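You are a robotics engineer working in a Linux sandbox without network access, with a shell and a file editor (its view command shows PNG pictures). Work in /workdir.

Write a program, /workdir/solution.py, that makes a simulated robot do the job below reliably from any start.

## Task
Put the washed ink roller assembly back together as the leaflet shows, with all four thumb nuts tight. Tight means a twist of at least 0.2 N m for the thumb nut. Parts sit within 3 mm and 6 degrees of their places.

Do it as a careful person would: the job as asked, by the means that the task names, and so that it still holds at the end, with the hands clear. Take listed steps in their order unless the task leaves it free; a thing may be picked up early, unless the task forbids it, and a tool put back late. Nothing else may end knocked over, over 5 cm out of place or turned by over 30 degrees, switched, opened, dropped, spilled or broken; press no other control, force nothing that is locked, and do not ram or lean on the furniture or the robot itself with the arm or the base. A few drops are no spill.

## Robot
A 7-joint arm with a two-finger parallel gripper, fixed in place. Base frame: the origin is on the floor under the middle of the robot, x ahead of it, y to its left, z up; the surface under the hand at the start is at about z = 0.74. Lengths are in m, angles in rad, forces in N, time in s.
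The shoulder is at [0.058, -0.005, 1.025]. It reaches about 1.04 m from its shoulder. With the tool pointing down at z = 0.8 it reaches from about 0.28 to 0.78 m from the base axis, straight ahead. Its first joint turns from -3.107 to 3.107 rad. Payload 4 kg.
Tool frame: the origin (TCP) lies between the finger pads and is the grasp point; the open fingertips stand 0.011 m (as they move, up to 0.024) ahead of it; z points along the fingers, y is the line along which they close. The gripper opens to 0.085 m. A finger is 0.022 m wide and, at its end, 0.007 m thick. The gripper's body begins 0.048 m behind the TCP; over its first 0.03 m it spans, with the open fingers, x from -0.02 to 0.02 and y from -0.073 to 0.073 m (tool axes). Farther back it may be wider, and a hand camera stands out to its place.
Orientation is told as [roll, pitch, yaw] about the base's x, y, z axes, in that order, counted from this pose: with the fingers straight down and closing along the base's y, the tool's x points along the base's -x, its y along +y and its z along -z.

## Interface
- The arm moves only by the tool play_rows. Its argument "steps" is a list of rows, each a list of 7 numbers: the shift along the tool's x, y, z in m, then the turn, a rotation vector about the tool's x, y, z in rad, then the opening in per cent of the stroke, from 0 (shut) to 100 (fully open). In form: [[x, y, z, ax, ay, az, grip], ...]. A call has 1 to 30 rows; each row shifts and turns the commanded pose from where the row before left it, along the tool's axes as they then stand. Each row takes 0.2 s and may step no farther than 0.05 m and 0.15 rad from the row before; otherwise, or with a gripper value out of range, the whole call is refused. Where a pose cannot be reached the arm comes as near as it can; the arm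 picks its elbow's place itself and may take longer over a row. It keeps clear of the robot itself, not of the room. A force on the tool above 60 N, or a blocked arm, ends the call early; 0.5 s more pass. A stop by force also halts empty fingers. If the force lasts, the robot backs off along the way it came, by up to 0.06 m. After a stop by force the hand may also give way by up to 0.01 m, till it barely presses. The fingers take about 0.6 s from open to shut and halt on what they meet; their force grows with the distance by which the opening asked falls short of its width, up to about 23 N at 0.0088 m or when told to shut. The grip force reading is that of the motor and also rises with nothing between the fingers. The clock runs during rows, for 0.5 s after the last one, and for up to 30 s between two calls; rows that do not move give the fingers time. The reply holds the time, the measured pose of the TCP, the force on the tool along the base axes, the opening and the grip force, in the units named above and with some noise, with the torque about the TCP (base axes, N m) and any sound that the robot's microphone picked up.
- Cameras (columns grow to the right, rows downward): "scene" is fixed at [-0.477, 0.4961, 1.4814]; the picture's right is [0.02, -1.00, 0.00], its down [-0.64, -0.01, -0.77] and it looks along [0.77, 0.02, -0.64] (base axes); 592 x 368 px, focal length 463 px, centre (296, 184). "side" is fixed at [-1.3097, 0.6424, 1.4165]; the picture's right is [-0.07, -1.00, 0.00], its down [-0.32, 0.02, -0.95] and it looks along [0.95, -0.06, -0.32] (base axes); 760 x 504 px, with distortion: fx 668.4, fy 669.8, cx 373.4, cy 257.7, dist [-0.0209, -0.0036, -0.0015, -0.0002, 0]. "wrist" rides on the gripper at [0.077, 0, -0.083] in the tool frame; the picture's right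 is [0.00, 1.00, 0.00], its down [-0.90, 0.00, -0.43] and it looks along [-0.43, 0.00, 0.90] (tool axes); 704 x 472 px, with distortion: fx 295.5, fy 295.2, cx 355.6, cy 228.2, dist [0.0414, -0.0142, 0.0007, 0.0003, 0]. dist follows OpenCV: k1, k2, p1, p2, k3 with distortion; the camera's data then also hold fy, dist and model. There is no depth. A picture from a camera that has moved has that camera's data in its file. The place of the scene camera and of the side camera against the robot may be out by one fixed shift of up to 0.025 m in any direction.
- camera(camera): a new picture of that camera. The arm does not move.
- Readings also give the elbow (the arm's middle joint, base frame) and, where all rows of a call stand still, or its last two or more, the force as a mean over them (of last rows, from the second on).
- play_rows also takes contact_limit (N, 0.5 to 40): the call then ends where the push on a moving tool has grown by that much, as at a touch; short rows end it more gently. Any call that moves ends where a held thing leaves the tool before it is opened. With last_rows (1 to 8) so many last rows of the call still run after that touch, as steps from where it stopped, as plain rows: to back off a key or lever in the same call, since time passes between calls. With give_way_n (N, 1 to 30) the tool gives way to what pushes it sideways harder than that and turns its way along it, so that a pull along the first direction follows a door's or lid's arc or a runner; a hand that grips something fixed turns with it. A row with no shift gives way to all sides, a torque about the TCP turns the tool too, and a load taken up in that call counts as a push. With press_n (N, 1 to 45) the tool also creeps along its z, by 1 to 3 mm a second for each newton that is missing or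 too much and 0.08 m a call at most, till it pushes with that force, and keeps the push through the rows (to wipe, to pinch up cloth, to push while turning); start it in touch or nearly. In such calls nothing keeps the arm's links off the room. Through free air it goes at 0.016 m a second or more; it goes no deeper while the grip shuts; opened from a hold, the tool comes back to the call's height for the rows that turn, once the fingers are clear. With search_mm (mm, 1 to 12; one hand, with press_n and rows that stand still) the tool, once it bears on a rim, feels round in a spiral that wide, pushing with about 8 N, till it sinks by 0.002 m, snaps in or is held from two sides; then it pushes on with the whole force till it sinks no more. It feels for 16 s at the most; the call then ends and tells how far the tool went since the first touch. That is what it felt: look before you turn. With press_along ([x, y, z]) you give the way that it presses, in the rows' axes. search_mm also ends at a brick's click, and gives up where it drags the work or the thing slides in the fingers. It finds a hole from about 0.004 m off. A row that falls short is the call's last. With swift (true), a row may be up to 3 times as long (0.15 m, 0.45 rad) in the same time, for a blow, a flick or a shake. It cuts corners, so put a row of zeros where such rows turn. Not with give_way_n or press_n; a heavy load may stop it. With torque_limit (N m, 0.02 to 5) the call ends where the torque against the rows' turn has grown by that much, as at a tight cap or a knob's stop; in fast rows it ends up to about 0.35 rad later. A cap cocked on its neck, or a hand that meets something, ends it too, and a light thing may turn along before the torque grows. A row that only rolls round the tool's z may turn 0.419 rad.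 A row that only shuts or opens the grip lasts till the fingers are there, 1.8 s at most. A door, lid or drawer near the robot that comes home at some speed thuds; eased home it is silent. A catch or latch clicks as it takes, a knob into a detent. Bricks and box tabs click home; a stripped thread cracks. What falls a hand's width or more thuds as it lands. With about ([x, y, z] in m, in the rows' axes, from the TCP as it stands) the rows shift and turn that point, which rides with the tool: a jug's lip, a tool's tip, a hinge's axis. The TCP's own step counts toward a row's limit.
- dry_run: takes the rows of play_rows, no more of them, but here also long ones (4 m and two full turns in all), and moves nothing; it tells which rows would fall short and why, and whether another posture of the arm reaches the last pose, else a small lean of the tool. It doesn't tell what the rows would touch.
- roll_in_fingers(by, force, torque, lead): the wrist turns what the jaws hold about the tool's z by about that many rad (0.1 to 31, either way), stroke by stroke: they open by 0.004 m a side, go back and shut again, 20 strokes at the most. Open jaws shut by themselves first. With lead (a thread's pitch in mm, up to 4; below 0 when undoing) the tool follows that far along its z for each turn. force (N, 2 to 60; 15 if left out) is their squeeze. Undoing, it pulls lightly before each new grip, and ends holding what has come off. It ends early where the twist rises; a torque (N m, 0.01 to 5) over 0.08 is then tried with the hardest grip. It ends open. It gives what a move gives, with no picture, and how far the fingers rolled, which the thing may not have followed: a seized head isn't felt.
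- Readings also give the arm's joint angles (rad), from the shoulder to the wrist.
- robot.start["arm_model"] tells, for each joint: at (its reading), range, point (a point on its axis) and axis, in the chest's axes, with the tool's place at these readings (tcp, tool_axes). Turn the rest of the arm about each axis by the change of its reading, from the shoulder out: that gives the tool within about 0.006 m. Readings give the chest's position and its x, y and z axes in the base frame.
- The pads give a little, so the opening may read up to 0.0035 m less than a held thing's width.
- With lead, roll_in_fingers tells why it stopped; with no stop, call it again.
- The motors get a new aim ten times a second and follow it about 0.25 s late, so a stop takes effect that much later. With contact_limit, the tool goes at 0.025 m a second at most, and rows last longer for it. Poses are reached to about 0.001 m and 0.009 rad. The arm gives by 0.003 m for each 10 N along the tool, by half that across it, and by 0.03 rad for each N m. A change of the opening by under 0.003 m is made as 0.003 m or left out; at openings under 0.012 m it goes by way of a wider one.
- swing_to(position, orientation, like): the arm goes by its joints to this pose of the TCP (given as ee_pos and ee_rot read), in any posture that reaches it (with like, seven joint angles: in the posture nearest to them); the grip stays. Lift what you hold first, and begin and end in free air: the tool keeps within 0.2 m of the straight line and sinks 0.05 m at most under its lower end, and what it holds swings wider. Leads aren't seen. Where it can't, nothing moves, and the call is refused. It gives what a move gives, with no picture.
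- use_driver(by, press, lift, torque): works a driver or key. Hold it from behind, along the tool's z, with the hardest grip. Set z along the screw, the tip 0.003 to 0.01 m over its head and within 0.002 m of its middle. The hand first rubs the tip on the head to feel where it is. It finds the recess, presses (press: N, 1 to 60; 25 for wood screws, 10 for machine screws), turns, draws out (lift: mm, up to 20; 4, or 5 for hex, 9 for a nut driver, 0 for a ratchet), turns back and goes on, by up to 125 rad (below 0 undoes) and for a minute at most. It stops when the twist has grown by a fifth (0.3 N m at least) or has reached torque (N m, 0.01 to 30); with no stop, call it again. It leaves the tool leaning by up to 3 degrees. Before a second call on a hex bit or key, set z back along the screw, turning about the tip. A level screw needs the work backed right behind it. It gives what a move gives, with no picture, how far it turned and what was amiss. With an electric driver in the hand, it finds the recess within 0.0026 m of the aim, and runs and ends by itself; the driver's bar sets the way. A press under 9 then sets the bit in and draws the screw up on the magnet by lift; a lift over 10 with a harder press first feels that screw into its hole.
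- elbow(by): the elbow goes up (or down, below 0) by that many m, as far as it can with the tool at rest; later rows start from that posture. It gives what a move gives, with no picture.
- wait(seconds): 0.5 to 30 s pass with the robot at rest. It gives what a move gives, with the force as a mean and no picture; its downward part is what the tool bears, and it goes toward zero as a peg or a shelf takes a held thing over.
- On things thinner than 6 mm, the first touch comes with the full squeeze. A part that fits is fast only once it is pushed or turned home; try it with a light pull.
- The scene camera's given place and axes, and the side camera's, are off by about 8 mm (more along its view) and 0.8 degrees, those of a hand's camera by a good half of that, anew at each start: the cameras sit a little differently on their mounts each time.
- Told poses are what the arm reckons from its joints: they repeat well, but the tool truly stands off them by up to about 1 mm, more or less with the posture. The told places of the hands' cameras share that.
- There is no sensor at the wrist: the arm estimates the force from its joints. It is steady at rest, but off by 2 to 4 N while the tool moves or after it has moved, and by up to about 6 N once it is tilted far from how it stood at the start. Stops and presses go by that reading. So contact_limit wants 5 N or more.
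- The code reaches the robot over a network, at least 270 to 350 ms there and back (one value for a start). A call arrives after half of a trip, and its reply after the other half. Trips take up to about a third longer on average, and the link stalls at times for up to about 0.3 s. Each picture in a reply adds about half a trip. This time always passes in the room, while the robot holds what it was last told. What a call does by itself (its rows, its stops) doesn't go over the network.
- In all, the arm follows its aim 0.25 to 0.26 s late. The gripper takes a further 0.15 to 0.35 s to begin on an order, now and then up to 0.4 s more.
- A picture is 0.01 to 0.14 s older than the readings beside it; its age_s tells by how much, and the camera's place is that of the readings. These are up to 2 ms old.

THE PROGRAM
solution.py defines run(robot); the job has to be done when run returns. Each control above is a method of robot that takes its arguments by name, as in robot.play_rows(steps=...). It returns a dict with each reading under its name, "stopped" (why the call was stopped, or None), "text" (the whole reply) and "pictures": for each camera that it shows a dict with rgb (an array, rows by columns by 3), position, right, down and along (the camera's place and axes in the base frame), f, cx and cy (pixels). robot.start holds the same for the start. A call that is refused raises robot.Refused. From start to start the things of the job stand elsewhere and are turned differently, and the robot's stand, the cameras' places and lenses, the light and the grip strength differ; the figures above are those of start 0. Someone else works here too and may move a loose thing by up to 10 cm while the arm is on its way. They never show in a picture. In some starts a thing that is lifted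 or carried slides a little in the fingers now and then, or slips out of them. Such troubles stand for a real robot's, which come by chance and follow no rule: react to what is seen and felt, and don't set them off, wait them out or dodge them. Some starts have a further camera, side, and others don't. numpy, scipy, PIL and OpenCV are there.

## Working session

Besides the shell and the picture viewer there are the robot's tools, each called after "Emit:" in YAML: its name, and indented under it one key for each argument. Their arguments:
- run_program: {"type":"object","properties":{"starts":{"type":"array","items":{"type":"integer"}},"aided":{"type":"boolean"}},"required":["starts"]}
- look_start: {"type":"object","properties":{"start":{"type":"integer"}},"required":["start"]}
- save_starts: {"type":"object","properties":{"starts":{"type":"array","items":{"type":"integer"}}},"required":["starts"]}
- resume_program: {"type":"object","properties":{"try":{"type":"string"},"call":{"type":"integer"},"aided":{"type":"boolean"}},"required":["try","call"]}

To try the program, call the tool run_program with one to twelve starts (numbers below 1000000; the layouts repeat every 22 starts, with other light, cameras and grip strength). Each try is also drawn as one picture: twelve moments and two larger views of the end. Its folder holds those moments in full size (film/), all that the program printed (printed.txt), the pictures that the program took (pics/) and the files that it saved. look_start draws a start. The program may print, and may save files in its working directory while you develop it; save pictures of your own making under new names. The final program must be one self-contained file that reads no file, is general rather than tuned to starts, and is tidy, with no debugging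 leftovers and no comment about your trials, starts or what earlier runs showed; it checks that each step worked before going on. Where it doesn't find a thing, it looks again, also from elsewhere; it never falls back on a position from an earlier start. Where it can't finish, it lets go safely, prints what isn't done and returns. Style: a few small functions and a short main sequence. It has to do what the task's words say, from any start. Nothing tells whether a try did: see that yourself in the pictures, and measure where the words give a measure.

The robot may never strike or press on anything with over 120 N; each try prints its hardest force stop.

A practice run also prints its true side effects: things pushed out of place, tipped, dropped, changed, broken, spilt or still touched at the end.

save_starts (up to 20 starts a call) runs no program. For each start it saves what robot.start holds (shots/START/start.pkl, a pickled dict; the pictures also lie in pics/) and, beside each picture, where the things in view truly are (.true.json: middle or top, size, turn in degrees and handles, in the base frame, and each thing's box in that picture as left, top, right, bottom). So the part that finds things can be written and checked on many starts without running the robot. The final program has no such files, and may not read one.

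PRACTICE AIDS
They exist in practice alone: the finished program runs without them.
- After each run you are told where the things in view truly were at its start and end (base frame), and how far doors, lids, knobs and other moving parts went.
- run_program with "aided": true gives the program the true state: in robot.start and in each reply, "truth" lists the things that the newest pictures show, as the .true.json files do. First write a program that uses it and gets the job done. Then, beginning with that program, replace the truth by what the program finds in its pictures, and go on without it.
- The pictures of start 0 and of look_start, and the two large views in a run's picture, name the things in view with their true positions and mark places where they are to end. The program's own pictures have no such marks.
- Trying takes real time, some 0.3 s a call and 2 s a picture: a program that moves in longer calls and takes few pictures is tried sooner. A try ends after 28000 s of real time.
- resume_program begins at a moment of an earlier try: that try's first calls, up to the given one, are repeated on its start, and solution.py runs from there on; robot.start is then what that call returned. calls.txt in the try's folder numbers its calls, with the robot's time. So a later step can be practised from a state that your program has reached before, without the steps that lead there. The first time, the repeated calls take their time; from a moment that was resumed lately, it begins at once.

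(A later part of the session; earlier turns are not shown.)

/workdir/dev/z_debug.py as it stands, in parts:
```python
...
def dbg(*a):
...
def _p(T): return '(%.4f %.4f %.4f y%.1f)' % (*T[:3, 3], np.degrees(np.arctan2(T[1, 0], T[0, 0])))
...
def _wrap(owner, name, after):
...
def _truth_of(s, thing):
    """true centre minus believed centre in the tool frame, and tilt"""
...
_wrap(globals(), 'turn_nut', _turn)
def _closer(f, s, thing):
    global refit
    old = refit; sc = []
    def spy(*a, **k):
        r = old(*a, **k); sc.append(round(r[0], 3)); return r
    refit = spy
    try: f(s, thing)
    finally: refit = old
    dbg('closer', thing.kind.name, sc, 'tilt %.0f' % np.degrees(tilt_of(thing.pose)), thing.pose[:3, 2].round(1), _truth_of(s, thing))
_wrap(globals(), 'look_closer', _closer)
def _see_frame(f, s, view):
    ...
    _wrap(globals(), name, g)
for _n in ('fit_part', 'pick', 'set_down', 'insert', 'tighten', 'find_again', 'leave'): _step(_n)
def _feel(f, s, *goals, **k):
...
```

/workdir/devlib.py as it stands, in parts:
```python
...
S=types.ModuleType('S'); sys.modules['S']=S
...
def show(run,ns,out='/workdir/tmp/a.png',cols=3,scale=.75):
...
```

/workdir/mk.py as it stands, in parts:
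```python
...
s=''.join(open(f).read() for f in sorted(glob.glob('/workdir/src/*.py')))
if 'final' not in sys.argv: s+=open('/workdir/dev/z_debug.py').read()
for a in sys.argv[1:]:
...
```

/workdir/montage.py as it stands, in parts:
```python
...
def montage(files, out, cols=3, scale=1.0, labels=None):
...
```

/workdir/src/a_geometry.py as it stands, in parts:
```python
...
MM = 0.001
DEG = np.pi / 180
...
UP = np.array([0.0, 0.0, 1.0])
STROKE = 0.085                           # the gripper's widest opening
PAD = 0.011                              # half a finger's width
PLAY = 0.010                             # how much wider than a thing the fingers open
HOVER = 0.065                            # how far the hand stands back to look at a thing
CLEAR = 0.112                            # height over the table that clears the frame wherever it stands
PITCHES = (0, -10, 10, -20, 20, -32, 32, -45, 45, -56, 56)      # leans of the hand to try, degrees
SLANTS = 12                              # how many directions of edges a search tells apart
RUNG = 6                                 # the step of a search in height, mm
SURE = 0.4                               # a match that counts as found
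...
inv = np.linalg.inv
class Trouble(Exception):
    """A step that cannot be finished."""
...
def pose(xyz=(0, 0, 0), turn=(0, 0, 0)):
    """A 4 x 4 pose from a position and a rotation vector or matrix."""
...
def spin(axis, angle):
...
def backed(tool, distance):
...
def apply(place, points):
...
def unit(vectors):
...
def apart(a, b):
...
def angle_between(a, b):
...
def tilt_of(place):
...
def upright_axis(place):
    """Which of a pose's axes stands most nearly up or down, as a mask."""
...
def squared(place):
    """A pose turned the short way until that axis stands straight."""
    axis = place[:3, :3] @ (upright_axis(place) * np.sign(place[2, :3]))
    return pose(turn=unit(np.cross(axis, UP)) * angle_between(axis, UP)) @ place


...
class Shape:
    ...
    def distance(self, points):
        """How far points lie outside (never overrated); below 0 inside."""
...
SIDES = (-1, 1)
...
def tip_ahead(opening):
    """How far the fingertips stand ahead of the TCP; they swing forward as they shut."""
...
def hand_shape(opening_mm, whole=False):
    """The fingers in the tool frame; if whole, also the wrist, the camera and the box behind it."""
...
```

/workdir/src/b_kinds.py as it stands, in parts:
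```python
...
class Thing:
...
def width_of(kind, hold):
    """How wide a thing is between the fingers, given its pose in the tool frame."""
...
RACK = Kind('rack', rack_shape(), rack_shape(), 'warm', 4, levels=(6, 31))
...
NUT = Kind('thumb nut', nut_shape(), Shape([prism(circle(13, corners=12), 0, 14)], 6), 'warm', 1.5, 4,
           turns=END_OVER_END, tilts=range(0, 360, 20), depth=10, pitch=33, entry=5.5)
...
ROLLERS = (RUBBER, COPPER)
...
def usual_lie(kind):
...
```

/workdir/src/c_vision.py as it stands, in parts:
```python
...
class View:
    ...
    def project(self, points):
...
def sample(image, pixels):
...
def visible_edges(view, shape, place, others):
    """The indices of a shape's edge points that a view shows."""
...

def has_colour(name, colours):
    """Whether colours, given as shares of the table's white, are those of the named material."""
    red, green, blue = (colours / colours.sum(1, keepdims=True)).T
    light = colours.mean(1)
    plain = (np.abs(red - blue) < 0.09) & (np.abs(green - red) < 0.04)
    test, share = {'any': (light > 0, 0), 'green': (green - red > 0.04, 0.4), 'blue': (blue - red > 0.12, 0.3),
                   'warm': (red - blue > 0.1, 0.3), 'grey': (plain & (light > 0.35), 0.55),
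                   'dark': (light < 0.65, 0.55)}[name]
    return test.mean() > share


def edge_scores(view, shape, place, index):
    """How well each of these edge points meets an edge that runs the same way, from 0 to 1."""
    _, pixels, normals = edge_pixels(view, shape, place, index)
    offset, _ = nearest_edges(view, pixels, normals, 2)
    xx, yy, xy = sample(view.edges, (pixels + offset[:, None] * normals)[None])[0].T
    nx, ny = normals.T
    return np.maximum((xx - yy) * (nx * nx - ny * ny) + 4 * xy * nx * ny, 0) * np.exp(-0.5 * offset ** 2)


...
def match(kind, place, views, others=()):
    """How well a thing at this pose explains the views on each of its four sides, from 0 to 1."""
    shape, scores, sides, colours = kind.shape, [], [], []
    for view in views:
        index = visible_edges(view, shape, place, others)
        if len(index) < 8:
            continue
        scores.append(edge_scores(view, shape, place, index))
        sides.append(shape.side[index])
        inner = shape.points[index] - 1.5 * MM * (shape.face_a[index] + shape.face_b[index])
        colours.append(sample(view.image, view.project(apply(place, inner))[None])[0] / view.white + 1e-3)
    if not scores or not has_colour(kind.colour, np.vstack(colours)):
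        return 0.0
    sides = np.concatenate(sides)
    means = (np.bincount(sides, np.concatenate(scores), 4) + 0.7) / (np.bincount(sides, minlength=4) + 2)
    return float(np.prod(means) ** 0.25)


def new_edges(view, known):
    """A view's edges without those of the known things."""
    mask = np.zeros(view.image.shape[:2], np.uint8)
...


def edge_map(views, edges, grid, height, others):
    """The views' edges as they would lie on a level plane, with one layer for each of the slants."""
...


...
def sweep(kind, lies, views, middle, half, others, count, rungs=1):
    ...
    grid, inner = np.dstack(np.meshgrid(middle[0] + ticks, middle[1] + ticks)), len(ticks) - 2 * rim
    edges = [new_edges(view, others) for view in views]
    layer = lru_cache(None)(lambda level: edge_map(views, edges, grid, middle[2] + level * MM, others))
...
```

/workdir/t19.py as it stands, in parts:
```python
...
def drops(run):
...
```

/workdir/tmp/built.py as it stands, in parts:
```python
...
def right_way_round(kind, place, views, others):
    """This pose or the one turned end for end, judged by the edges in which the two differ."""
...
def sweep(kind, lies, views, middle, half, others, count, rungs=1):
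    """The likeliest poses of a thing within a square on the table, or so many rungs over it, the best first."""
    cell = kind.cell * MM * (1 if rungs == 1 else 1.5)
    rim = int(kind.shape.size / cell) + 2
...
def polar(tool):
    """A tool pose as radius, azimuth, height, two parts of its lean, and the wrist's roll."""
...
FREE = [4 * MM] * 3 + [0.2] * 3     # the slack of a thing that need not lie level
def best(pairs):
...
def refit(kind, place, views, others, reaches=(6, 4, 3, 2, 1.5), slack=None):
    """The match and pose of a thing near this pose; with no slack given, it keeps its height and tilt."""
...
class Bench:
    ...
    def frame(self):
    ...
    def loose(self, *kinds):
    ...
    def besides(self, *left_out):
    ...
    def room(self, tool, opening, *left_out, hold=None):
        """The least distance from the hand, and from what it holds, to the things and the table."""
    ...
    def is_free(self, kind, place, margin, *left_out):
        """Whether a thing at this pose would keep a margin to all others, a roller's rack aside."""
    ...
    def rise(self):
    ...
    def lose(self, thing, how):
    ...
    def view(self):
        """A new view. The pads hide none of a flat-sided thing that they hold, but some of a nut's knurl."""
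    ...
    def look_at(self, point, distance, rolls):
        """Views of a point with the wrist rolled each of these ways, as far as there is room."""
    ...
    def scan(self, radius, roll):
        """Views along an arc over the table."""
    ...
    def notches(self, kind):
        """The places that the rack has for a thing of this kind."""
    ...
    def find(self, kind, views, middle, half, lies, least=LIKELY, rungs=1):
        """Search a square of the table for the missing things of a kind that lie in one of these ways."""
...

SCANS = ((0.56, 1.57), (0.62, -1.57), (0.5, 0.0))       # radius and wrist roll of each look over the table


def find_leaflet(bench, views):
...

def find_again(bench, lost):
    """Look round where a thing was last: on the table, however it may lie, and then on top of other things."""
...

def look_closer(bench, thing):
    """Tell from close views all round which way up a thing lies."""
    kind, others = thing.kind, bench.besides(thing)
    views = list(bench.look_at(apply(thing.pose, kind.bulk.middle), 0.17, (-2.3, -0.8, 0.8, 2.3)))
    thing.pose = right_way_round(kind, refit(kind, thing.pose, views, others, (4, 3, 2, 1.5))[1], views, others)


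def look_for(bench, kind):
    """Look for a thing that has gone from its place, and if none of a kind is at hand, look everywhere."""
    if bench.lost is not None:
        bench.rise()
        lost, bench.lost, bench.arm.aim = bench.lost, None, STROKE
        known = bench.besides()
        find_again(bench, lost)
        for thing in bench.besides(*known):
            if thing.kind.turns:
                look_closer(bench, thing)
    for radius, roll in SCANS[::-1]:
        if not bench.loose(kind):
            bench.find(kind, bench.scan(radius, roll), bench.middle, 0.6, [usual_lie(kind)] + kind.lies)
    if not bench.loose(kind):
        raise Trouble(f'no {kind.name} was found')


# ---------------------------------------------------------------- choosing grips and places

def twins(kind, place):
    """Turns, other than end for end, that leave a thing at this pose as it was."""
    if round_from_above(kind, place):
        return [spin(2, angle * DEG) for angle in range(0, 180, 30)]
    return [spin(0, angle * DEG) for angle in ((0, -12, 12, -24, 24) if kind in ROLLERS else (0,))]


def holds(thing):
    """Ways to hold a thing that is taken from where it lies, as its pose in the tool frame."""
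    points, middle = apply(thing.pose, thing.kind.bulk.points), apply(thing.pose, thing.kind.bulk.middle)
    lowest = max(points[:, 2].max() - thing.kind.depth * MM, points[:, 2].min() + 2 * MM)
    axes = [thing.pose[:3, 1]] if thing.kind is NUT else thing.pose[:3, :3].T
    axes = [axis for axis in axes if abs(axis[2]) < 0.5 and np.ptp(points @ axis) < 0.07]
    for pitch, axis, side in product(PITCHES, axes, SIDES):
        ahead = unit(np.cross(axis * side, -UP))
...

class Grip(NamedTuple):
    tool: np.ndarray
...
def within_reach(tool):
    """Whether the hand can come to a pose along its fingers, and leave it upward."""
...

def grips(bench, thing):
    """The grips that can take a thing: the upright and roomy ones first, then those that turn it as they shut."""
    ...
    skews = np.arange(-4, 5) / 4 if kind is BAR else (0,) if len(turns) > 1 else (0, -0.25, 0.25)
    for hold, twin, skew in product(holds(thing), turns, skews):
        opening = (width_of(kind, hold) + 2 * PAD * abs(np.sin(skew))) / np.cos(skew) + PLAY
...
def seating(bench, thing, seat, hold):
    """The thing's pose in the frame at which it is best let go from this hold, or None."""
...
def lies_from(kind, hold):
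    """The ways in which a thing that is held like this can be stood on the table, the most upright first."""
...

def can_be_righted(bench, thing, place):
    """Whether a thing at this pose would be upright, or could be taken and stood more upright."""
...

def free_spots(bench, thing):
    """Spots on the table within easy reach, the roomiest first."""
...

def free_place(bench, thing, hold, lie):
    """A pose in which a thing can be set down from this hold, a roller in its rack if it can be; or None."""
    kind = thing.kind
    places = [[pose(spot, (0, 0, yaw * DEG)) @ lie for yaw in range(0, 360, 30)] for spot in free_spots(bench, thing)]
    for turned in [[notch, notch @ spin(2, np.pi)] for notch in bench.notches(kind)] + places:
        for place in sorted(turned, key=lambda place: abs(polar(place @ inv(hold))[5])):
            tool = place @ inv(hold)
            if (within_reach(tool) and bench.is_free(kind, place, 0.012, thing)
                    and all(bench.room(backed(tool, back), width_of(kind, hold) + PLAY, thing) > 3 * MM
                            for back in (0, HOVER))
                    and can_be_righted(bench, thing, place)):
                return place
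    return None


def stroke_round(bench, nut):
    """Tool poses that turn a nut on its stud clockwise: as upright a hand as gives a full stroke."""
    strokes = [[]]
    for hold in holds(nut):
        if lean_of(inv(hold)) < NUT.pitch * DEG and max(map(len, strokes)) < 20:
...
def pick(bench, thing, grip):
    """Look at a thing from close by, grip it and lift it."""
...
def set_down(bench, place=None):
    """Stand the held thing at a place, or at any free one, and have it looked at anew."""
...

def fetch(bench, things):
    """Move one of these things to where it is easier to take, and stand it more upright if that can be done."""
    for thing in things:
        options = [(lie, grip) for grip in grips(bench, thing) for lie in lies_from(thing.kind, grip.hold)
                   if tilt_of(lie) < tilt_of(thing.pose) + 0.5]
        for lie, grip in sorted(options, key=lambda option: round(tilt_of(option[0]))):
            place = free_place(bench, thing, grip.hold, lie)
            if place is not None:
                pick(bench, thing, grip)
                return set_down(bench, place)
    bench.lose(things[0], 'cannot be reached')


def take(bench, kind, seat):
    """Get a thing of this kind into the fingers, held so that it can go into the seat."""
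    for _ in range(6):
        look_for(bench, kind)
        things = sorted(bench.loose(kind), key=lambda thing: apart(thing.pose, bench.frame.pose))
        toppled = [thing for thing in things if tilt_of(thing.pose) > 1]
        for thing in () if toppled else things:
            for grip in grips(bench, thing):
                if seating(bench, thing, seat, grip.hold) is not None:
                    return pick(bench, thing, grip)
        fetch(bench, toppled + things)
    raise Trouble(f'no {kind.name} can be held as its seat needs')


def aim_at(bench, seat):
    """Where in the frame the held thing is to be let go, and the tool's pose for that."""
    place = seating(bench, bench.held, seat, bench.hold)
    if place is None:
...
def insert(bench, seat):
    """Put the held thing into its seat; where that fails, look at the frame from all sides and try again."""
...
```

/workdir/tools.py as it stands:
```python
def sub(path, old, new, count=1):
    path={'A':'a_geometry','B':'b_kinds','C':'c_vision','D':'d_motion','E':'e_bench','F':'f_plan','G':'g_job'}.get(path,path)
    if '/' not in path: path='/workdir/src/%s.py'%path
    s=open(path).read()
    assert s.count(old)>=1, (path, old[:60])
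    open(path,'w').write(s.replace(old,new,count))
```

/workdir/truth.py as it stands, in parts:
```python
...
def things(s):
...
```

```bash
cd /workdir; cat > tmp/e1.py <<'EOF'
import sys; sys.path.insert(0,'/workdir')
from tools import sub
s=open('/workdir/src/c_vision.py').read()
i=s.index('def has_colour('); j=s.index('def edge_scores(')
s=s[:i]+'''def has_colour(name, view, pixels):
    """Which of these colours in a view are those of the named material."""
    shares = pixels / view.white + 1e-3
    red, green, blue = np.moveaxis(shares / shares.sum(-1, keepdims=True), -1, 0)
    light = shares.mean(-1)
    plain = (np.abs(red - blue) < 0.09) & (np.abs(green - red) < 0.04)
    return {'any': light > 0, 'green': green - red > 0.04, 'blue': blue - red > 0.12, 'warm': red - blue > 0.1,
            'grey': plain & (light > 0.35), 'dark': light < 0.65}[name]


'''+s[j:]
i=s.index('def new_edges('); j=s.index('def edge_map(')
s=s[:i]+'''def new_edges(view, kind, known):
    """A view's edges without those of the known things."""
    import os
    mode = os.environ.get('MODE', 'c')
    edges = view.edges
    if 'k' in mode:
        mask = np.zeros(view.image.shape[:2], np.uint8)
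        for thing in known:
            points = thing.kind.shape.points[visible_edges(view, thing.kind.shape, thing.pose, ())]
            columns, rows = view.project(apply(thing.pose, points)).round().astype(int).T
            mask[rows, columns] = 1
        edges = edges * (1 - 0.6 * cv2.dilate(mask, np.ones((5, 5))))[..., None].astype(np.float32)
    if 'c' in mode:
        mask = cv2.morphologyEx(has_colour(kind.colour, view, view.image).astype(np.uint8), cv2.MORPH_OPEN, np.ones((3, 3)))
        edges = edges * cv2.dilate(mask, np.ones((7, 7)))[..., None]
    return edges


'''+s[j:]
open('/workdir/src/c_vision.py','w').write(s)
sub('C',"new_edges(view, others) for","new_edges(view, kind, others) for")
sub('C',"        colours.append(sample(view.image, view.project(apply(place, inner))[None])[0] / view.white + 1e-3)\n    if not scores or not has_colour(kind.colour, np.vstack(colours)):",
"        colours.append(has_colour(kind.colour, view, sample(view.image, view.project(apply(place, inner))[None])[0]))\n    if not scores or np.concatenate(colours).mean() <= (0.55 if kind.colour in ('grey', 'dark') else 0.3):")
EOF
python tmp/e1.py
cat > tmp/x.py <<'EOF'
import sys; sys.path.insert(0,'/workdir')
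from t19 import *
ims=[]
for r,nn in ((0,86),(1,88),(2,91),(7,72),(3,230),(5,315)):
    for _,n,k,last,T,V,x in drops('018_start%d'%r):
        if n!=nn: continue
        v=V[2]; ims.append(v.rgb[::-1,::-1,::-1].copy())
        for c in ('warm','grey','dark'):
            m=S.has_colour(c,v,v.image); ims.append((v.rgb*m[...,None]+(~m)[...,None]*np.array([255,0,255])).astype(np.uint8)[::-1,::-1,::-1].copy())
montage(ims,'tmp/a.png',4,.55)
EOF
python tmp/x.py
```

```text
(no output)
```

View /workdir/tmp/a.png

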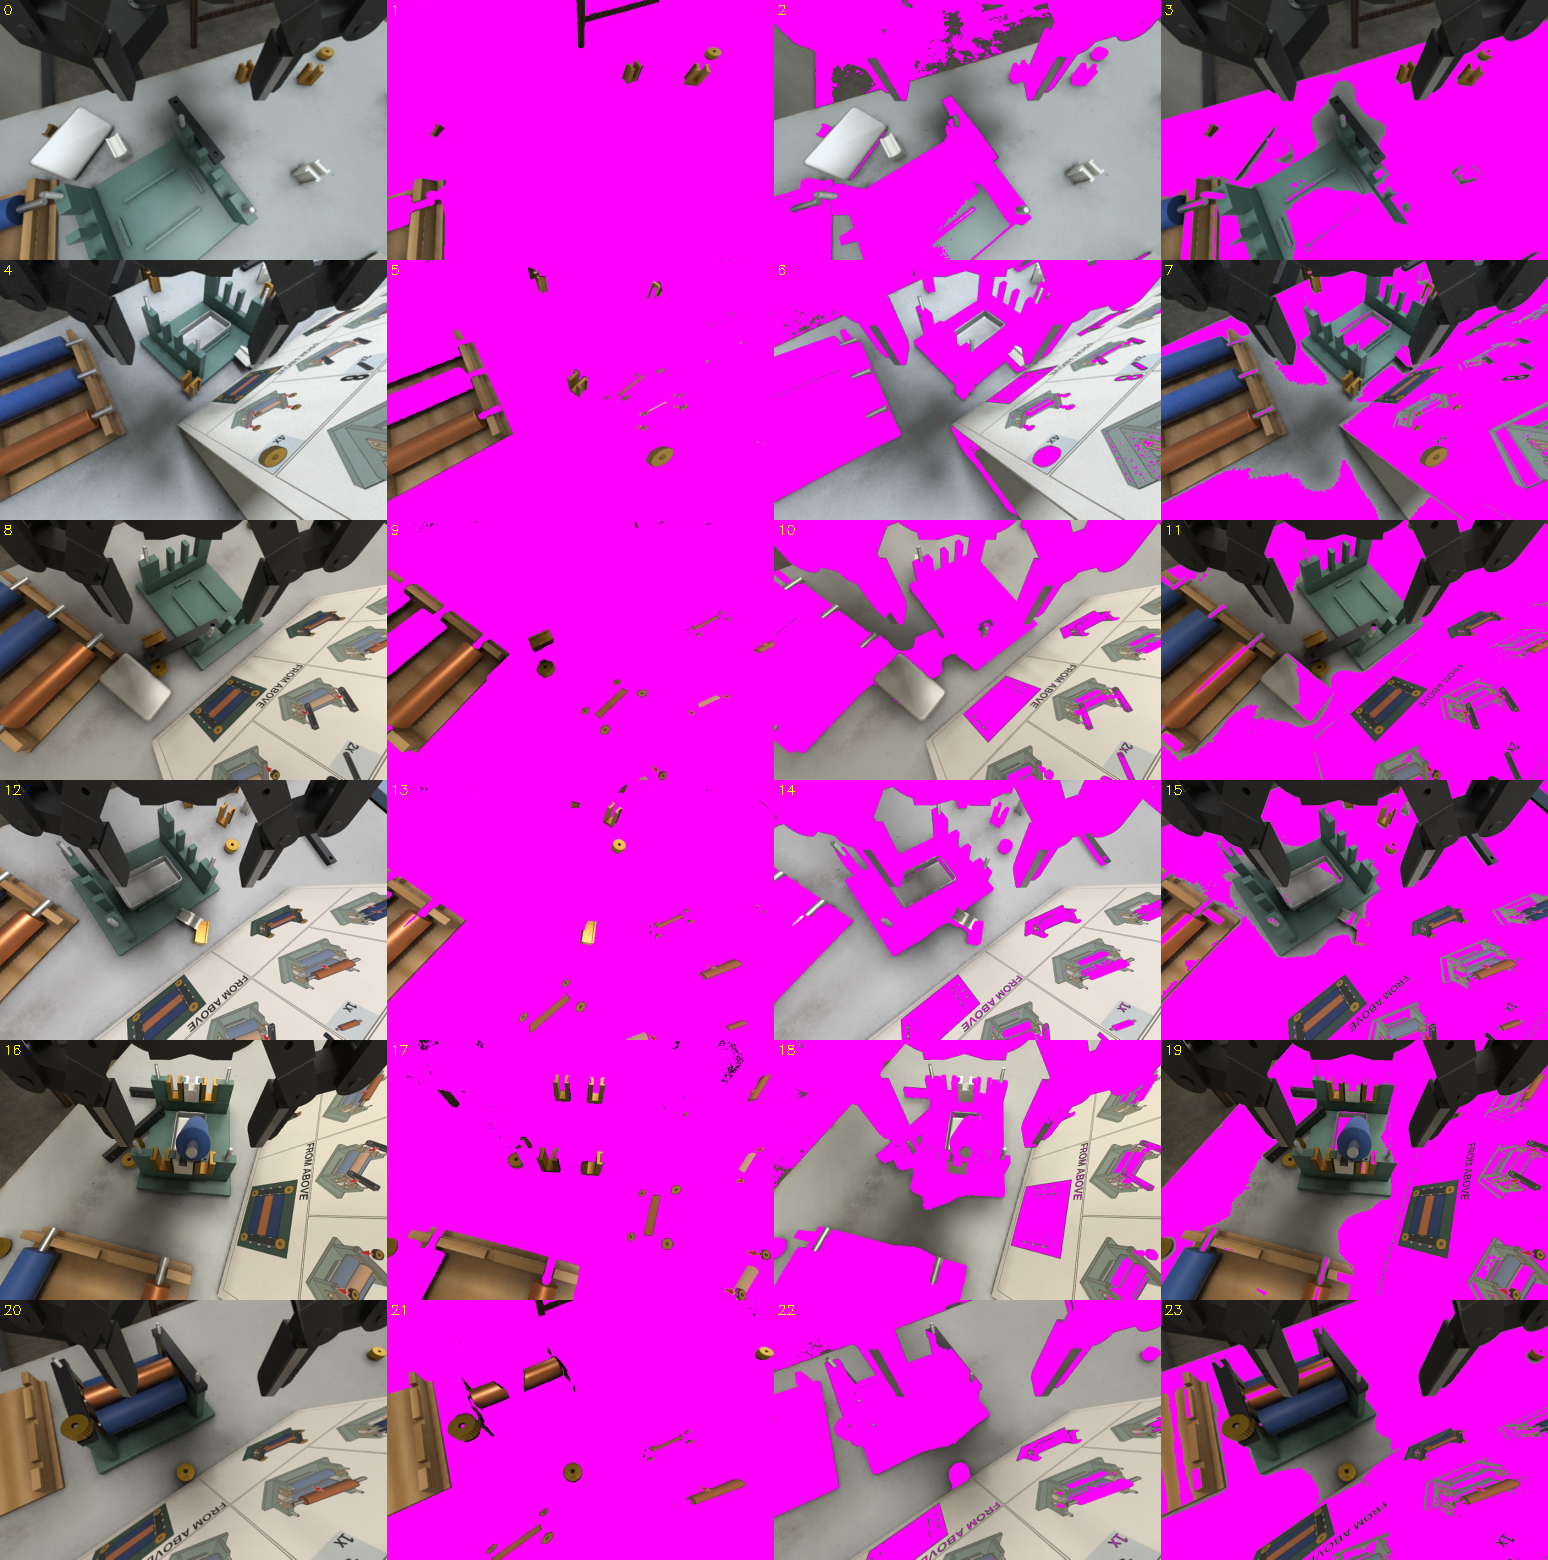

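```bash
cd /workdir; cat > tmp/e1.py <<'EOF'
import sys; sys.path.insert(0,'/workdir')
from tools import sub
sub('C',"'dark': light < 0.65}","'dark': (light < 0.65) & (np.ptp(shares, axis=-1) < 0.03 + 0.15 * light)}")
EOF
python tmp/e1.py
(MODE=c timeout 1500 python t20.py 0 1 5 2 3 7 > tmp/s1.txt &) ; MODE=ck timeout 1500 python t20.py 0 1 5 2 3 7 > tmp/s2.txt; sleep 10; paste tmp/s1.txt <(cut -d' ' -f3- tmp/s2.txt | cut -c21-)
```

```text
0 44 drip p tilt 138 z 25 0.50 err   2 tilt  42>  42 t16	 0.50 err   2 tilt  42>  42 t17
0 69 nylon  tilt  90 z 13 0.48 err   0 tilt  90>  90 t21	 0.48 err   0 tilt  90>  90 t22
0 86 keeper tilt   0 z 19 0.64 err   0 tilt   0>   0 t11	 0.46 err  12 tilt  71>  71 t11
0 103 bronze tilt  90 z 16 0.28 err 139 tilt  91>  91 t25	 0.34 err   4 tilt  94>  86 t25
0 119 thumb  tilt 166 z 24 0.59 err   5 tilt  15>  15 t3	 0.58 err   5 tilt  12>  12 t3
0 135 thumb  tilt 169 z 31 0.54 err   1 tilt 172> 172 t3	 0.58 err   1 tilt 167> 167 t3
1 56 bronze tilt  72 z 18 0.40 err   1 tilt  70>  70 t25	 0.40 err   1 tilt 110>  70 t25
1 72 nylon  tilt  81 z 21 0.58 err   1 tilt  81>  81 t23	 0.50 err   2 tilt  82>  82 t23
1 88 bronze tilt   0 z 32 0.49 err   1 tilt   0>   0 t24	 0.49 err   1 tilt   0>   0 t25
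1 104 nylon  tilt  81 z 28 0.39 err   7 tilt 117> 117 t22	 0.22 err 145 tilt  88>  88 t22
1 120 bronze tilt  90 z 27 0.33 err   8 tilt  93>  93 t21	 0.52 err   1 tilt  91>  91 t22
1 137 keeper tilt 157 z 31 0.30 err   1 tilt  29>  29 t9	 0.36 err   6 tilt  61>  61 t11
5 315 thumb  tilt 180 z  7 0.63 err   2 tilt 179> 179 t3	 0.63 err   2 tilt 178> 178 t3
5 348 thumb  tilt   0 z 21 0.71 err   1 tilt   4>   4 t3	 0.71 err   1 tilt   4>   4 t3
2 43 drip p tilt 180 z  8 0.56 err   3 tilt 177> 177 t18	 0.56 err   3 tilt 177> 177 t19
2 59 bronze tilt  90 z 13 0.51 err   0 tilt  90>  90 t24	 0.51 err   0 tilt  90>  90 t24
2 75 nylon  tilt  90 z  9 0.56 err   1 tilt  90>  90 t22	 0.56 err   1 tilt  90>  90 t23
2 91 keeper tilt   7 z 19 none	 0.28 err   8 tilt  15>  15 t12
2 134 thumb  tilt 180 z 21 0.68 err 142 tilt  35>  35 t3	 0.68 err 142 tilt  35>  35 t3
3 166 keeper tilt 100 z 19 0.62 err   0 tilt  98>  82 t12	 0.62 err   0 tilt  98>  82 t12
3 182 thumb  tilt   0 z  7 0.73 err   1 tilt   1>   1 t4	 0.73 err   1 tilt   1>   1 t4
3 198 keeper tilt  90 z  9 0.74 err   1 tilt  90>  90 t12	 0.74 err   1 tilt  90>  90 t12
3 214 thumb  tilt  62 z 11 0.52 err   1 tilt  62>  62 t4	 0.52 err   1 tilt  62>  62 t3
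3 230 rubber tilt  41 z 79 0.33 err   6 tilt  42>  42 t4	 0.33 err   6 tilt  42>  42 t4
7 56 bronze tilt  90 z 13 0.60 err   1 tilt  90>  90 t25	 0.60 err   1 tilt  90>  90 t25
7 72 nylon  tilt  36 z 25 0.21 err 122 tilt  65>  65 t23	 0.23 err 122 tilt 118> 118 t23
7 88 bronze tilt  90 z  9 0.63 err   1 tilt  89>  89 t24	 0.63 err   1 tilt  89>  89 t25
7 105 nylon  tilt  90 z 13 0.69 err 118 tilt  91>  91 t24	 0.69 err 118 tilt  91>  91 t25
7 121 bronze tilt  90 z 27 0.41 err   4 tilt 101> 101 t26	 0.37 err   9 tilt 100>  80 t26
7 137 keeper tilt   0 z 19 0.65 err   1 tilt   4>   4 t11	 0.66 err   1 tilt   1>   1 t11
7 153 thumb  tilt   0 z 21 0.76 err   1 tilt   1>   1 t3	 0.76 err   0 tilt   2>   2 t3
```

```bash
cd /workdir; cat > tmp/e1.py <<'EOF'
import sys; sys.path.insert(0,'/workdir')
from tools import sub
def between(f,a,b,new):
    p='/workdir/src/%s.py'%f; s=open(p).read(); i=s.index(a); j=s.index(b,i) if b else len(s)
    open(p,'w').write(s[:i]+new+s[j:])
between('c_vision','def new_edges(','def edge_map(','''def edges_near(colour, view):
    """A view's edges, those far from a colour weakened."""
    near = cv2.dilate(cv2.erode(has_colour(colour, view, view.image).astype(np.float32), np.ones((3, 3))), np.ones((9, 9)))
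    return view.edges * (0.25 + 0.75 * near[..., None])


''')
sub('C',"[new_edges(view, kind, others) for view in views]","[edges_near(kind.colour, view) for view in views]")
sub('C',"(1 if rungs == 1 else 1.5)","(1.5 if rungs > 1 and half > 0.05 else 1)")
sub('A',"RUNG = 6                                 # the step of a search in height, mm","RUNG, RUNGS = 6, 16                      # the step of a search in height, mm, and how many it takes")
sub('A',"    return pose(turn=unit(np.cross(axis, UP)) * angle_between(axis, UP)) @ place","    return pose(place[:3, 3], unit(np.cross(axis, UP)) * angle_between(axis, UP)) @ pose(turn=place[:3, :3])")
between('e_bench','def find_again(',None,'''def look_closer(bench, thing):
    """Find from close views all round how a thing lies, or that it is not there after all."""
    kind, middle = thing.kind, apply(thing.pose, thing.kind.bulk.middle)
    views = list(bench.look_at(middle, 0.16 + 0.6 * kind.shape.size, ALL_ROUND))
    others = bench.things = bench.besides(thing)
    guesses = [thing.pose, *sweep(kind, kind.leanings, views, np.r_[middle[:2], bench.level], 0.02, others, 30, RUNGS)]
    score, place = best(refit(kind, guess, views, others, slack=FREE) for guess in guesses)
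    place = right_way_round(kind, place, views, others)
    level = refit(kind, squared(place), views, others, slack=np.r_[FREE[:3], 0.1 * upright_axis(place)])
    if score > SURE:
        bench.things.append(Thing(kind, level[1] if level[0] > score - 0.04 else place))


def search(bench, kind, views, middle, half, lies, rungs=1):
    """Search views for the missing things of a kind, and look closer at each that they seem to show."""
    known = bench.besides()
    bench.find(kind, views, middle, half, lies, rungs=rungs)
    for thing in bench.besides(*known):
        look_closer(bench, thing)


def find_near(bench, kind, place):
    """Look round a place: on the table first, then on and against other things."""
    spot = np.r_[place[:2, 3], bench.level]
    views = list(bench.look_at(spot, 0.28, ALL_ROUND))
    for racked in (RACK, *ROLLERS) if kind in ROLLERS else ():
        bench.find(racked, views, spot, 0.25, [usual_lie(racked)], SURE)
    search(bench, kind, views, spot, 0.16, kind.lies)
    search(bench, kind, views, spot, 0.12, kind.leanings, RUNGS)


def look_for(bench, kind):
    """Look for a thing that has gone from its place, and if none of a kind is at hand, look everywhere."""
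    if bench.lost is not None:
        bench.rise()
        lost, bench.lost, bench.arm.aim = bench.lost, None, STROKE
        find_near(bench, lost.kind, lost.pose)
    for radius, roll in SCANS[::-1]:
        if not bench.loose(kind):
            search(bench, kind, bench.scan(radius, roll), bench.frame.pose[:3, 3], 0.68, [usual_lie(kind), *kind.lies])
    if not bench.loose(kind):
        find_near(bench, kind, bench.frame.pose)
    if not bench.loose(kind):
        raise Trouble(f'no {kind.name} was found')
''')
sub('E',"# radius and wrist roll of each look over the table\n","# radius and wrist roll of each look over the table\nALL_ROUND = (2.2, 0.75, -0.75, -2.2)                    # wrist rolls that show a thing from all sides\n")
between('f_plan','def holds(','class Grip(','''def holds(kind, place, depth):
    """Ways to hold a thing that lies like this with the fingertips so many mm deep, as its pose in the tool frame.

    The lower corner of a leaning pad goes near the thing's middle. On a toppled thing the pad also stays short of
    the far side, on which the thing may come to stand.
    """
    place = squared(place)
    points, middle = apply(place, kind.bulk.points), apply(place, kind.bulk.middle)
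    lowest = max(points[:, 2].max() - depth * MM, points[:, 2].min() + 2 * MM)
    axes = [place[:3, 1]] if kind is NUT else place[:3, :3].T
    axes = [axis for axis in axes if abs(axis[2]) < 0.5 and np.ptp(points @ axis) < 0.07]
    for pitch, axis, side in product(PITCHES, axes, SIDES):
        ahead, width, way = np.cross(UP, axis * side), np.ptp(points @ axis), 1 if pitch > 0 else -1
        turn = pose(turn=np.c_[ahead, axis * side, -UP]) @ spin(1, pitch * DEG)
        shift = PAD * min(0, abs(pitch) / 45 - 1)
        if tilt_of(place) > 1 and abs(pitch) > 40:
            shift = min(shift, np.ptp(points @ ahead) / 2 - 2 * MM - 2 * PAD * np.cos(pitch * DEG))
        corner = np.r_[middle[:2], lowest] + ahead * way * shift
        hold = inv(pose(corner) @ turn @ pose((way * PAD, 0, -tip_ahead(width)))) @ place
        if hand_shape(round((width + PLAY) / MM), True).distance(apply(hold, kind.bulk.points)).min() > 2 * MM:
            yield hold


''')
sub('F','''def grips(bench, thing):''','''def grips(bench, thing, depth):''')
sub('F',"product(holds(thing), turns, skews)","product(holds(kind, thing.pose, depth), turns, skews)")
sub('F',"for hold in holds(nut):","for hold in holds(NUT, nut.pose, NUT.depth):")
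between('f_plan','def can_be_righted(','def free_spots(','''def righting_holds(kind, lie):
    """The holds by which a thing that lies like this can be stood more upright."""
    return [hold for hold in holds(kind, lie, DEEP)
            if any(tilt_of(other) < tilt_of(lie) - 0.5 for other in lies_from(kind, hold))]


def can_serve(bench, thing, place, hold):
    """Whether the hand has the reach and the room to put a thing at a place, or to take it there, with this hold."""
    tool, opening = place @ inv(hold), width_of(thing.kind, hold) + PLAY
    return within_reach(tool) and all(bench.room(backed(tool, back), opening, thing) > 3 * MM for back in (0, HOVER))


''')
between('f_plan','def free_place(','def stroke_round(','''def free_place(bench, thing, hold, lie):
    """A pose in which a thing can be set down from this hold and taken again, a roller in its rack; or None."""
    kind, onward = thing.kind, righting_holds(thing.kind, lie) if tilt_of(lie) > 1 else [hold]
    places = [[pose(spot, (0, 0, yaw * DEG)) @ lie for yaw in range(0, 360, 30)] for spot in free_spots(bench, thing)]
    for turned in [[notch, notch @ spin(2, np.pi)] for notch in bench.notches(kind)] + places:
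        for place in sorted(turned, key=lambda place: abs(polar(place @ inv(hold))[5])):
            if (can_serve(bench, thing, place, hold) and bench.is_free(kind, place, 0.012, thing)
                    and any(can_serve(bench, thing, place, other) for other in onward)):
                return place
    return None


''')
sub('A',"HOVER = 0.065 ","DEEP = 30                                # how far below a toppled thing's top the fingertips may go, mm\nHOVER = 0.065 ")
between('g_job','def fetch(','def aim_at(','''def fetch(bench, things):
    """Move one of these things to where it is easier to take, and stand it more upright if that can be done."""
    for thing in things:
        kind, tilt = thing.kind, tilt_of(squared(thing.pose))
        for depth in (DEEP if tilt > 1 else kind.depth, *(() if kind in ROLLERS else (9, 5))):
            options = [(lie, grip) for grip in grips(bench, thing, depth) for lie in lies_from(kind, grip.hold)]
            for _, equals in groupby(sorted(options, key=uprightness), uprightness):
                for lie, grip in list(equals)[:4]:
                    place = free_place(bench, thing, grip.hold, lie) if tilt_of(lie) < tilt + 0.1 else None
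                    if place is not None:
                        pick(bench, thing, grip)
                        return set_down(bench, place)
    bench.lose(things[0], 'cannot be reached')


def take(bench, kind, seat):
    """Get a thing of this kind into the fingers, held so that it can go into the seat."""
    for _ in range(6):
        look_for(bench, kind)
        things = sorted(bench.loose(kind), key=lambda thing: apart(thing.pose, bench.frame.pose))
        toppled = [thing for thing in things if tilt_of(thing.pose) > 0.1]
        for thing in () if toppled else things:
            for grip in grips(bench, thing, kind.depth):
                if seating(bench, thing, seat, grip.hold) is not None:
                    return pick(bench, thing, grip)
        fetch(bench, toppled + things)
    raise Trouble(f'no {kind.name} can be held as its seat needs')


''')
sub('G',"def fetch(",'''def uprightness(option):
    return round(tilt_of(option[0]))


def fetch(''')
sub('/workdir/dev/z_debug.py',"'find_again'","'find_near', 'look_closer'")
s=open('/workdir/dev/z_debug.py').read()
i=s.index('def _closer('); j=s.index("_wrap(globals(), 'look_closer'")
s=s[:i]+'''def _closer(f, s, thing):
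    n = len(s.things); t = _time.process_time(); f(s, thing)
    if len(s.things) < n: return dbg('closer: gone', _truth_of(s, thing))
    thing = s.things[-1]
    dbg('closer', thing.kind.name, _p(thing.pose), 'tilt %.0f' % np.degrees(tilt_of(thing.pose)), _truth_of(s, thing), 'cpu %.0f' % (_time.process_time() - t))
'''+s[j:]
open('/workdir/dev/z_debug.py','w').write(s)
EOF
python tmp/e1.py; (timeout 550 python t17.py dr,br,ke,th 018_start0 018_start3 > tmp/s1.txt &); timeout 550 python t17.py th,dr,ny,ke 017_start75 011_start33;  cat tmp/s1.txt
```

```text
017_start75 th 1 r0.45 ok thu:10 [r0.45->r0.60 tilt90 lean10] thu:56 [r0.60->r0.60 tilt0 lean34] thu:0 t1
017_start75 th 2 r0.72 ok thu:10 [r0.72->r0.66 tilt90 lean10] thu:56 [r0.66->r0.66 tilt0 lean34] thu:0 t1
017_start75 th 3 r0.44 ok thu:0 [r0.44->r0.60 tilt180 lean0] thu:56 [r0.60->r0.60 tilt90 lean34] thu:56 [r0.60->r0.60 tilt0 lean34] thu:0 t1
017_start75 dr 1 r0.33 ok dri:45 [r0.33->r0.66 tilt0 lean45] dri:10 t1
017_start75 dr 2 r0.31 ok dri:0 [r0.31->r0.66 tilt90 lean0] dri:45 [r0.66->r0.66 tilt0 lean45] dri:10 t1
017_start75 dr 3 r0.30 ok dri:20 [r0.30->r0.60 tilt90 lean70] dri:45 [r0.60->r0.60 tilt0 lean45] dri:0 t1
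017_start75 ny 1 r0.46 ok nyl:32 [r0.46->r0.60 tilt0 lean58] nyl:0 t1
017_start75 ny 2 r0.38 ok nyl:32 [r0.38->r0.60 tilt0 lean58] nyl:0 t0
017_start75 ny 3 r0.50 ok nyl:32 [r0.50->r0.60 tilt0 lean58] nyl:0 t0
017_start75 ny 4 r0.50 ok nyl:32 [r0.50->r0.60 tilt0 lean58] nyl:0 t1
017_start75 ny 5 r0.52 ok nyl:45 [r0.52->r0.60 tilt90 lean45] nyl:32 [r0.60->r0.60 tilt0 lean58] nyl:0 t1
017_start75 ke 1 r0.69 FAIL no keeper bar can be held as its seat needs kee:40 [r0.69->r0.60 tilt50 lean40] kee:40 [r0.60->r0.60 tilt50 lean40] kee:40 [r0.60->r0.60 tilt50 lean40] kee:40 [r0.60->r0.60 tilt50 lean40] kee:40 [r0.60->r0.60 tilt5 t25
017_start75 ke 2 r0.65 FAIL no keeper bar can be held as its seat needs kee:41 [r0.65->r0.66 tilt50 lean41] kee:40 [r0.66->r0.66 tilt50 lean40] kee:40 [r0.66->r0.66 tilt50 lean40] kee:40 [r0.66->r0.66 tilt50 lean40] kee:40 [r0.66->r0.66 tilt5 t5
017_start75 ke 3 r0.72 FAIL no keeper bar can be held as its seat needs kee:10 [r0.72->r0.63 tilt50 lean41] kee:41 [r0.63->r0.63 tilt50 lean41] kee:41 [r0.63->r0.63 tilt50 lean41] kee:41 [r0.63->r0.63 tilt50 lean41] kee:41 [r0.63->r0.63 tilt5 t24
011_start33 th 1 r0.64 ok thu:0 [r0.64->r0.48 tilt90 lean0] thu:56 [r0.48->r0.51 tilt0 lean34] thu:10 t1
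011_start33 th 2 r0.70 ok thu:0 [r0.70->r0.48 tilt90 lean0] thu:56 [r0.48->r0.51 tilt0 lean34] thu:10 t1
011_start33 th 3 r0.63 FAIL no thumb nut can be held as its seat needs thu:0 [r0.63->r0.63 tilt180 lean0] thu:0 [r0.63->r0.63 tilt180 lean0] thu:0 [r0.63->r0.63 tilt180 lean0] thu:0 [r0.63->r0.63 tilt180 lean0] thu:0 [r0.63->r0.63 tilt180 le t7
011_start33 dr 1 r0.53 ok dri:0 [r0.53->r0.51 tilt90 lean0] dri:45 [r0.51->r0.51 tilt0 lean45] dri:0 t1
011_start33 dr 2 r0.53 ok dri:45 [r0.53->r0.51 tilt0 lean45] dri:0 t1
011_start33 dr 3 r0.51 ok dri:20 [r0.51->r0.51 tilt90 lean70] dri:45 [r0.51->r0.51 tilt0 lean45] dri:0 t1
011_start33 ny 1 r0.81 ok nyl:20 [r0.81->r0.52 tilt90 lean20] nyl:32 [r0.52->r0.48 tilt0 lean58] nyl:0 t1
011_start33 ny 2 r0.84 ok nyl:32 [r0.84->r0.52 tilt90 lean32] nyl:32 [r0.52->r0.48 tilt0 lean58] nyl:0 t1
011_start33 ny 3 r0.86 ok nyl:32 [r0.86->r0.49 tilt90 lean32] nyl:32 [r0.49->r0.48 tilt0 lean58] nyl:0 t1
011_start33 ny 4 r0.58 ok nyl:0 [r0.58->r0.51 tilt90 lean0] nyl:32 [r0.51->r0.48 tilt0 lean58] nyl:0 t2
011_start33 ny 5 r0.84 ok nyl:32 [r0.84->r0.51 tilt180 lean32] nyl:45 [r0.51->r0.51 tilt90 lean45] nyl:32 [r0.51->r0.48 tilt0 lean58] nyl:0 t2
011_start33 ke 1 r0.79 FAIL no keeper bar can be held as its seat needs kee:0 [r0.56->r0.51 tilt0 lean0] kee:0 [r0.51->r0.51 tilt0 lean0] kee:0 [r0.51->r0.51 tilt0 lean0] kee:0 [r0.51->r0.51 tilt0 lean0] kee:0 [r0.51->r0.51 tilt0 lean0] kee:0 t6
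011_start33 ke 2 r0.85 FAIL no keeper bar can be held as its seat needs kee:0 [r0.56->r0.51 tilt0 lean0] kee:0 [r0.51->r0.51 tilt0 lean0] kee:0 [r0.51->r0.51 tilt0 lean0] kee:0 [r0.51->r0.51 tilt0 lean0] kee:0 [r0.51->r0.51 tilt0 lean0] kee:0 t5
011_start33 ke 3 r0.50 FAIL no keeper bar can be held as its seat needs kee:0 [r0.50->r0.51 tilt50 lean40] kee:40 [r0.51->r0.51 tilt50 lean40] kee:40 [r0.51->r0.51 tilt50 lean40] kee:40 [r0.51->r0.51 tilt50 lean40] kee:40 [r0.51->r0.51 tilt50 t30
018_start0 dr 1 r0.43 ok dri:0 [r0.43->r0.41 tilt90 lean0] dri:45 [r0.41->r0.42 tilt0 lean45] dri:0 t2
018_start0 dr 2 r0.42 ok dri:45 [r0.42->r0.42 tilt0 lean45] dri:0 t1
018_start0 dr 3 r0.42 ok dri:20 [r0.42->r0.42 tilt90 lean70] dri:45 [r0.42->r0.42 tilt0 lean45] dri:0 t1
018_start0 br 1 r0.39 ok bro:0 [r0.39->r0.57 tilt90 lean0] bro:32 [r0.57->r0.57 tilt0 lean58] bro:0 t2
018_start0 br 2 r0.39 ok bro:0 [r0.39->r0.57 tilt90 lean0] bro:32 [r0.57->r0.57 tilt0 lean58] bro:0 t1
018_start0 br 3 r0.45 ok bro:32 [r0.45->r0.57 tilt0 lean58] bro:0 t1
018_start0 br 4 r0.37 ok bro:0 [r0.37->r0.57 tilt90 lean0] bro:32 [r0.57->r0.57 tilt0 lean58] bro:0 t1
018_start0 br 5 r0.29 ok bro:45 [r0.29->r0.45 tilt90 lean45] bro:32 [r0.45->r0.57 tilt0 lean58] bro:0 t1
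018_start0 ke 1 r0.85 FAIL no keeper bar can be held as its seat needs kee:0 [r0.61->r0.57 tilt0 lean0] kee:0 [r0.57->r0.57 tilt0 lean0] kee:0 [r0.57->r0.57 tilt0 lean0] kee:0 [r0.57->r0.57 tilt0 lean0] kee:0 [r0.57->r0.57 tilt0 lean0] kee:0 t5
018_start0 ke 2 r0.56 FAIL no keeper bar can be held as its seat needs kee:41 [r0.56->r0.57 tilt50 lean41] kee:32 [r0.84->r0.66 tilt0 lean32] kee:0 [r0.66->r0.66 tilt0 lean0] kee:0 [r0.66->r0.66 tilt0 lean0] kee:0 [r0.66->r0.66 tilt0 lean0]  t13
018_start0 ke 3 r0.81 FAIL no keeper bar can be held as its seat needs kee:32 [r0.81->r0.60 tilt50 lean49] kee:44 [r0.60->r0.60 tilt50 lean44] kee:40 [r0.60->r0.63 tilt50 lean40] kee:40 [r0.63->r0.63 tilt50 lean40] kee:40 [r0.63->r0.63 tilt5 t25
018_start0 th 1 r0.54 ok thu:0 [r0.54->r0.57 tilt90 lean0] thu:56 [r0.57->r0.57 tilt0 lean34] thu:0 t1
018_start0 th 2 r0.69 ok thu:0 [r0.69->r0.66 tilt90 lean0] thu:56 [r0.66->r0.66 tilt0 lean34] thu:0 t1
018_start0 th 3 r0.67 ok thu:56 [r0.67->r0.63 tilt90 lean34] thu:56 [r0.63->r0.63 tilt0 lean34] thu:0 t1
018_start3 dr 1 r0.44 ok dri:45 [r0.44->r0.48 tilt0 lean45] dri:0 t1
018_start3 dr 2 r0.47 ok dri:0 [r0.47->r0.48 tilt90 lean0] dri:45 [r0.48->r0.48 tilt0 lean45] dri:0 t1
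018_start3 dr 3 r0.44 ok dri:20 [r0.44->r0.45 tilt90 lean70] dri:45 [r0.45->r0.48 tilt0 lean45] dri:0 t1
018_start3 br 1 r0.46 ok bro:32 [r0.46->r0.48 tilt0 lean58] bro:0 t0
018_start3 br 2 r0.39 ok bro:32 [r0.39->r0.45 tilt0 lean58] bro:0 t0
018_start3 br 3 r0.57 ok bro:32 [r0.57->r0.54 tilt0 lean58] bro:0 t1
018_start3 br 4 r0.59 ok bro:0 [r0.59->r0.59 tilt90 lean0] bro:32 [r0.59->r0.60 tilt0 lean58] bro:0 t1
018_start3 br 5 r0.34 ok bro:45 [r0.34->r0.42 tilt90 lean45] bro:32 [r0.42->r0.45 tilt0 lean58] bro:0 t1
018_start3 ke 1 r0.39 FAIL no keeper bar can be held as its seat needs kee:40 [r0.39->r0.42 tilt50 lean40] kee:40 [r0.42->r0.42 tilt50 lean40] kee:40 [r0.42->r0.42 tilt50 lean40] kee:40 [r0.42->r0.42 tilt50 lean40] kee:40 [r0.42->r0.42 tilt5 t23
018_start3 ke 2 r0.69 FAIL no keeper bar can be held as its seat needs kee:44 [r0.69->r0.66 tilt50 lean44] kee:44 [r0.66->r0.66 tilt50 lean44] kee:44 [r0.66->r0.66 tilt50 lean44] kee:44 [r0.66->r0.66 tilt50 lean44] kee:44 [r0.66->r0.66 tilt5 t3
018_start3 ke 3 r0.39 FAIL no keeper bar can be held as its seat needs kee:0 [r0.39->r0.42 tilt50 lean40] kee:40 [r0.42->r0.42 tilt50 lean40] kee:40 [r0.42->r0.42 tilt50 lean40] kee:40 [r0.42->r0.42 tilt50 lean40] kee:40 [r0.42->r0.42 tilt50 t24
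018_start3 th 1 r0.41 ok thu:0 [r0.41->r0.45 tilt90 lean0] thu:56 [r0.45->r0.42 tilt0 lean34] thu:0 t1
018_start3 th 2 r0.63 ok thu:0 [r0.63->r0.63 tilt90 lean0] thu:56 [r0.63->r0.63 tilt0 lean34] thu:0 t1
018_start3 th 3 r0.84 ok thu:32 [r0.84->r0.63 tilt180 lean32] thu:56 [r0.63->r0.51 tilt90 lean34] thu:56 [r0.51->r0.57 tilt0 lean34] thu:0 t1
```

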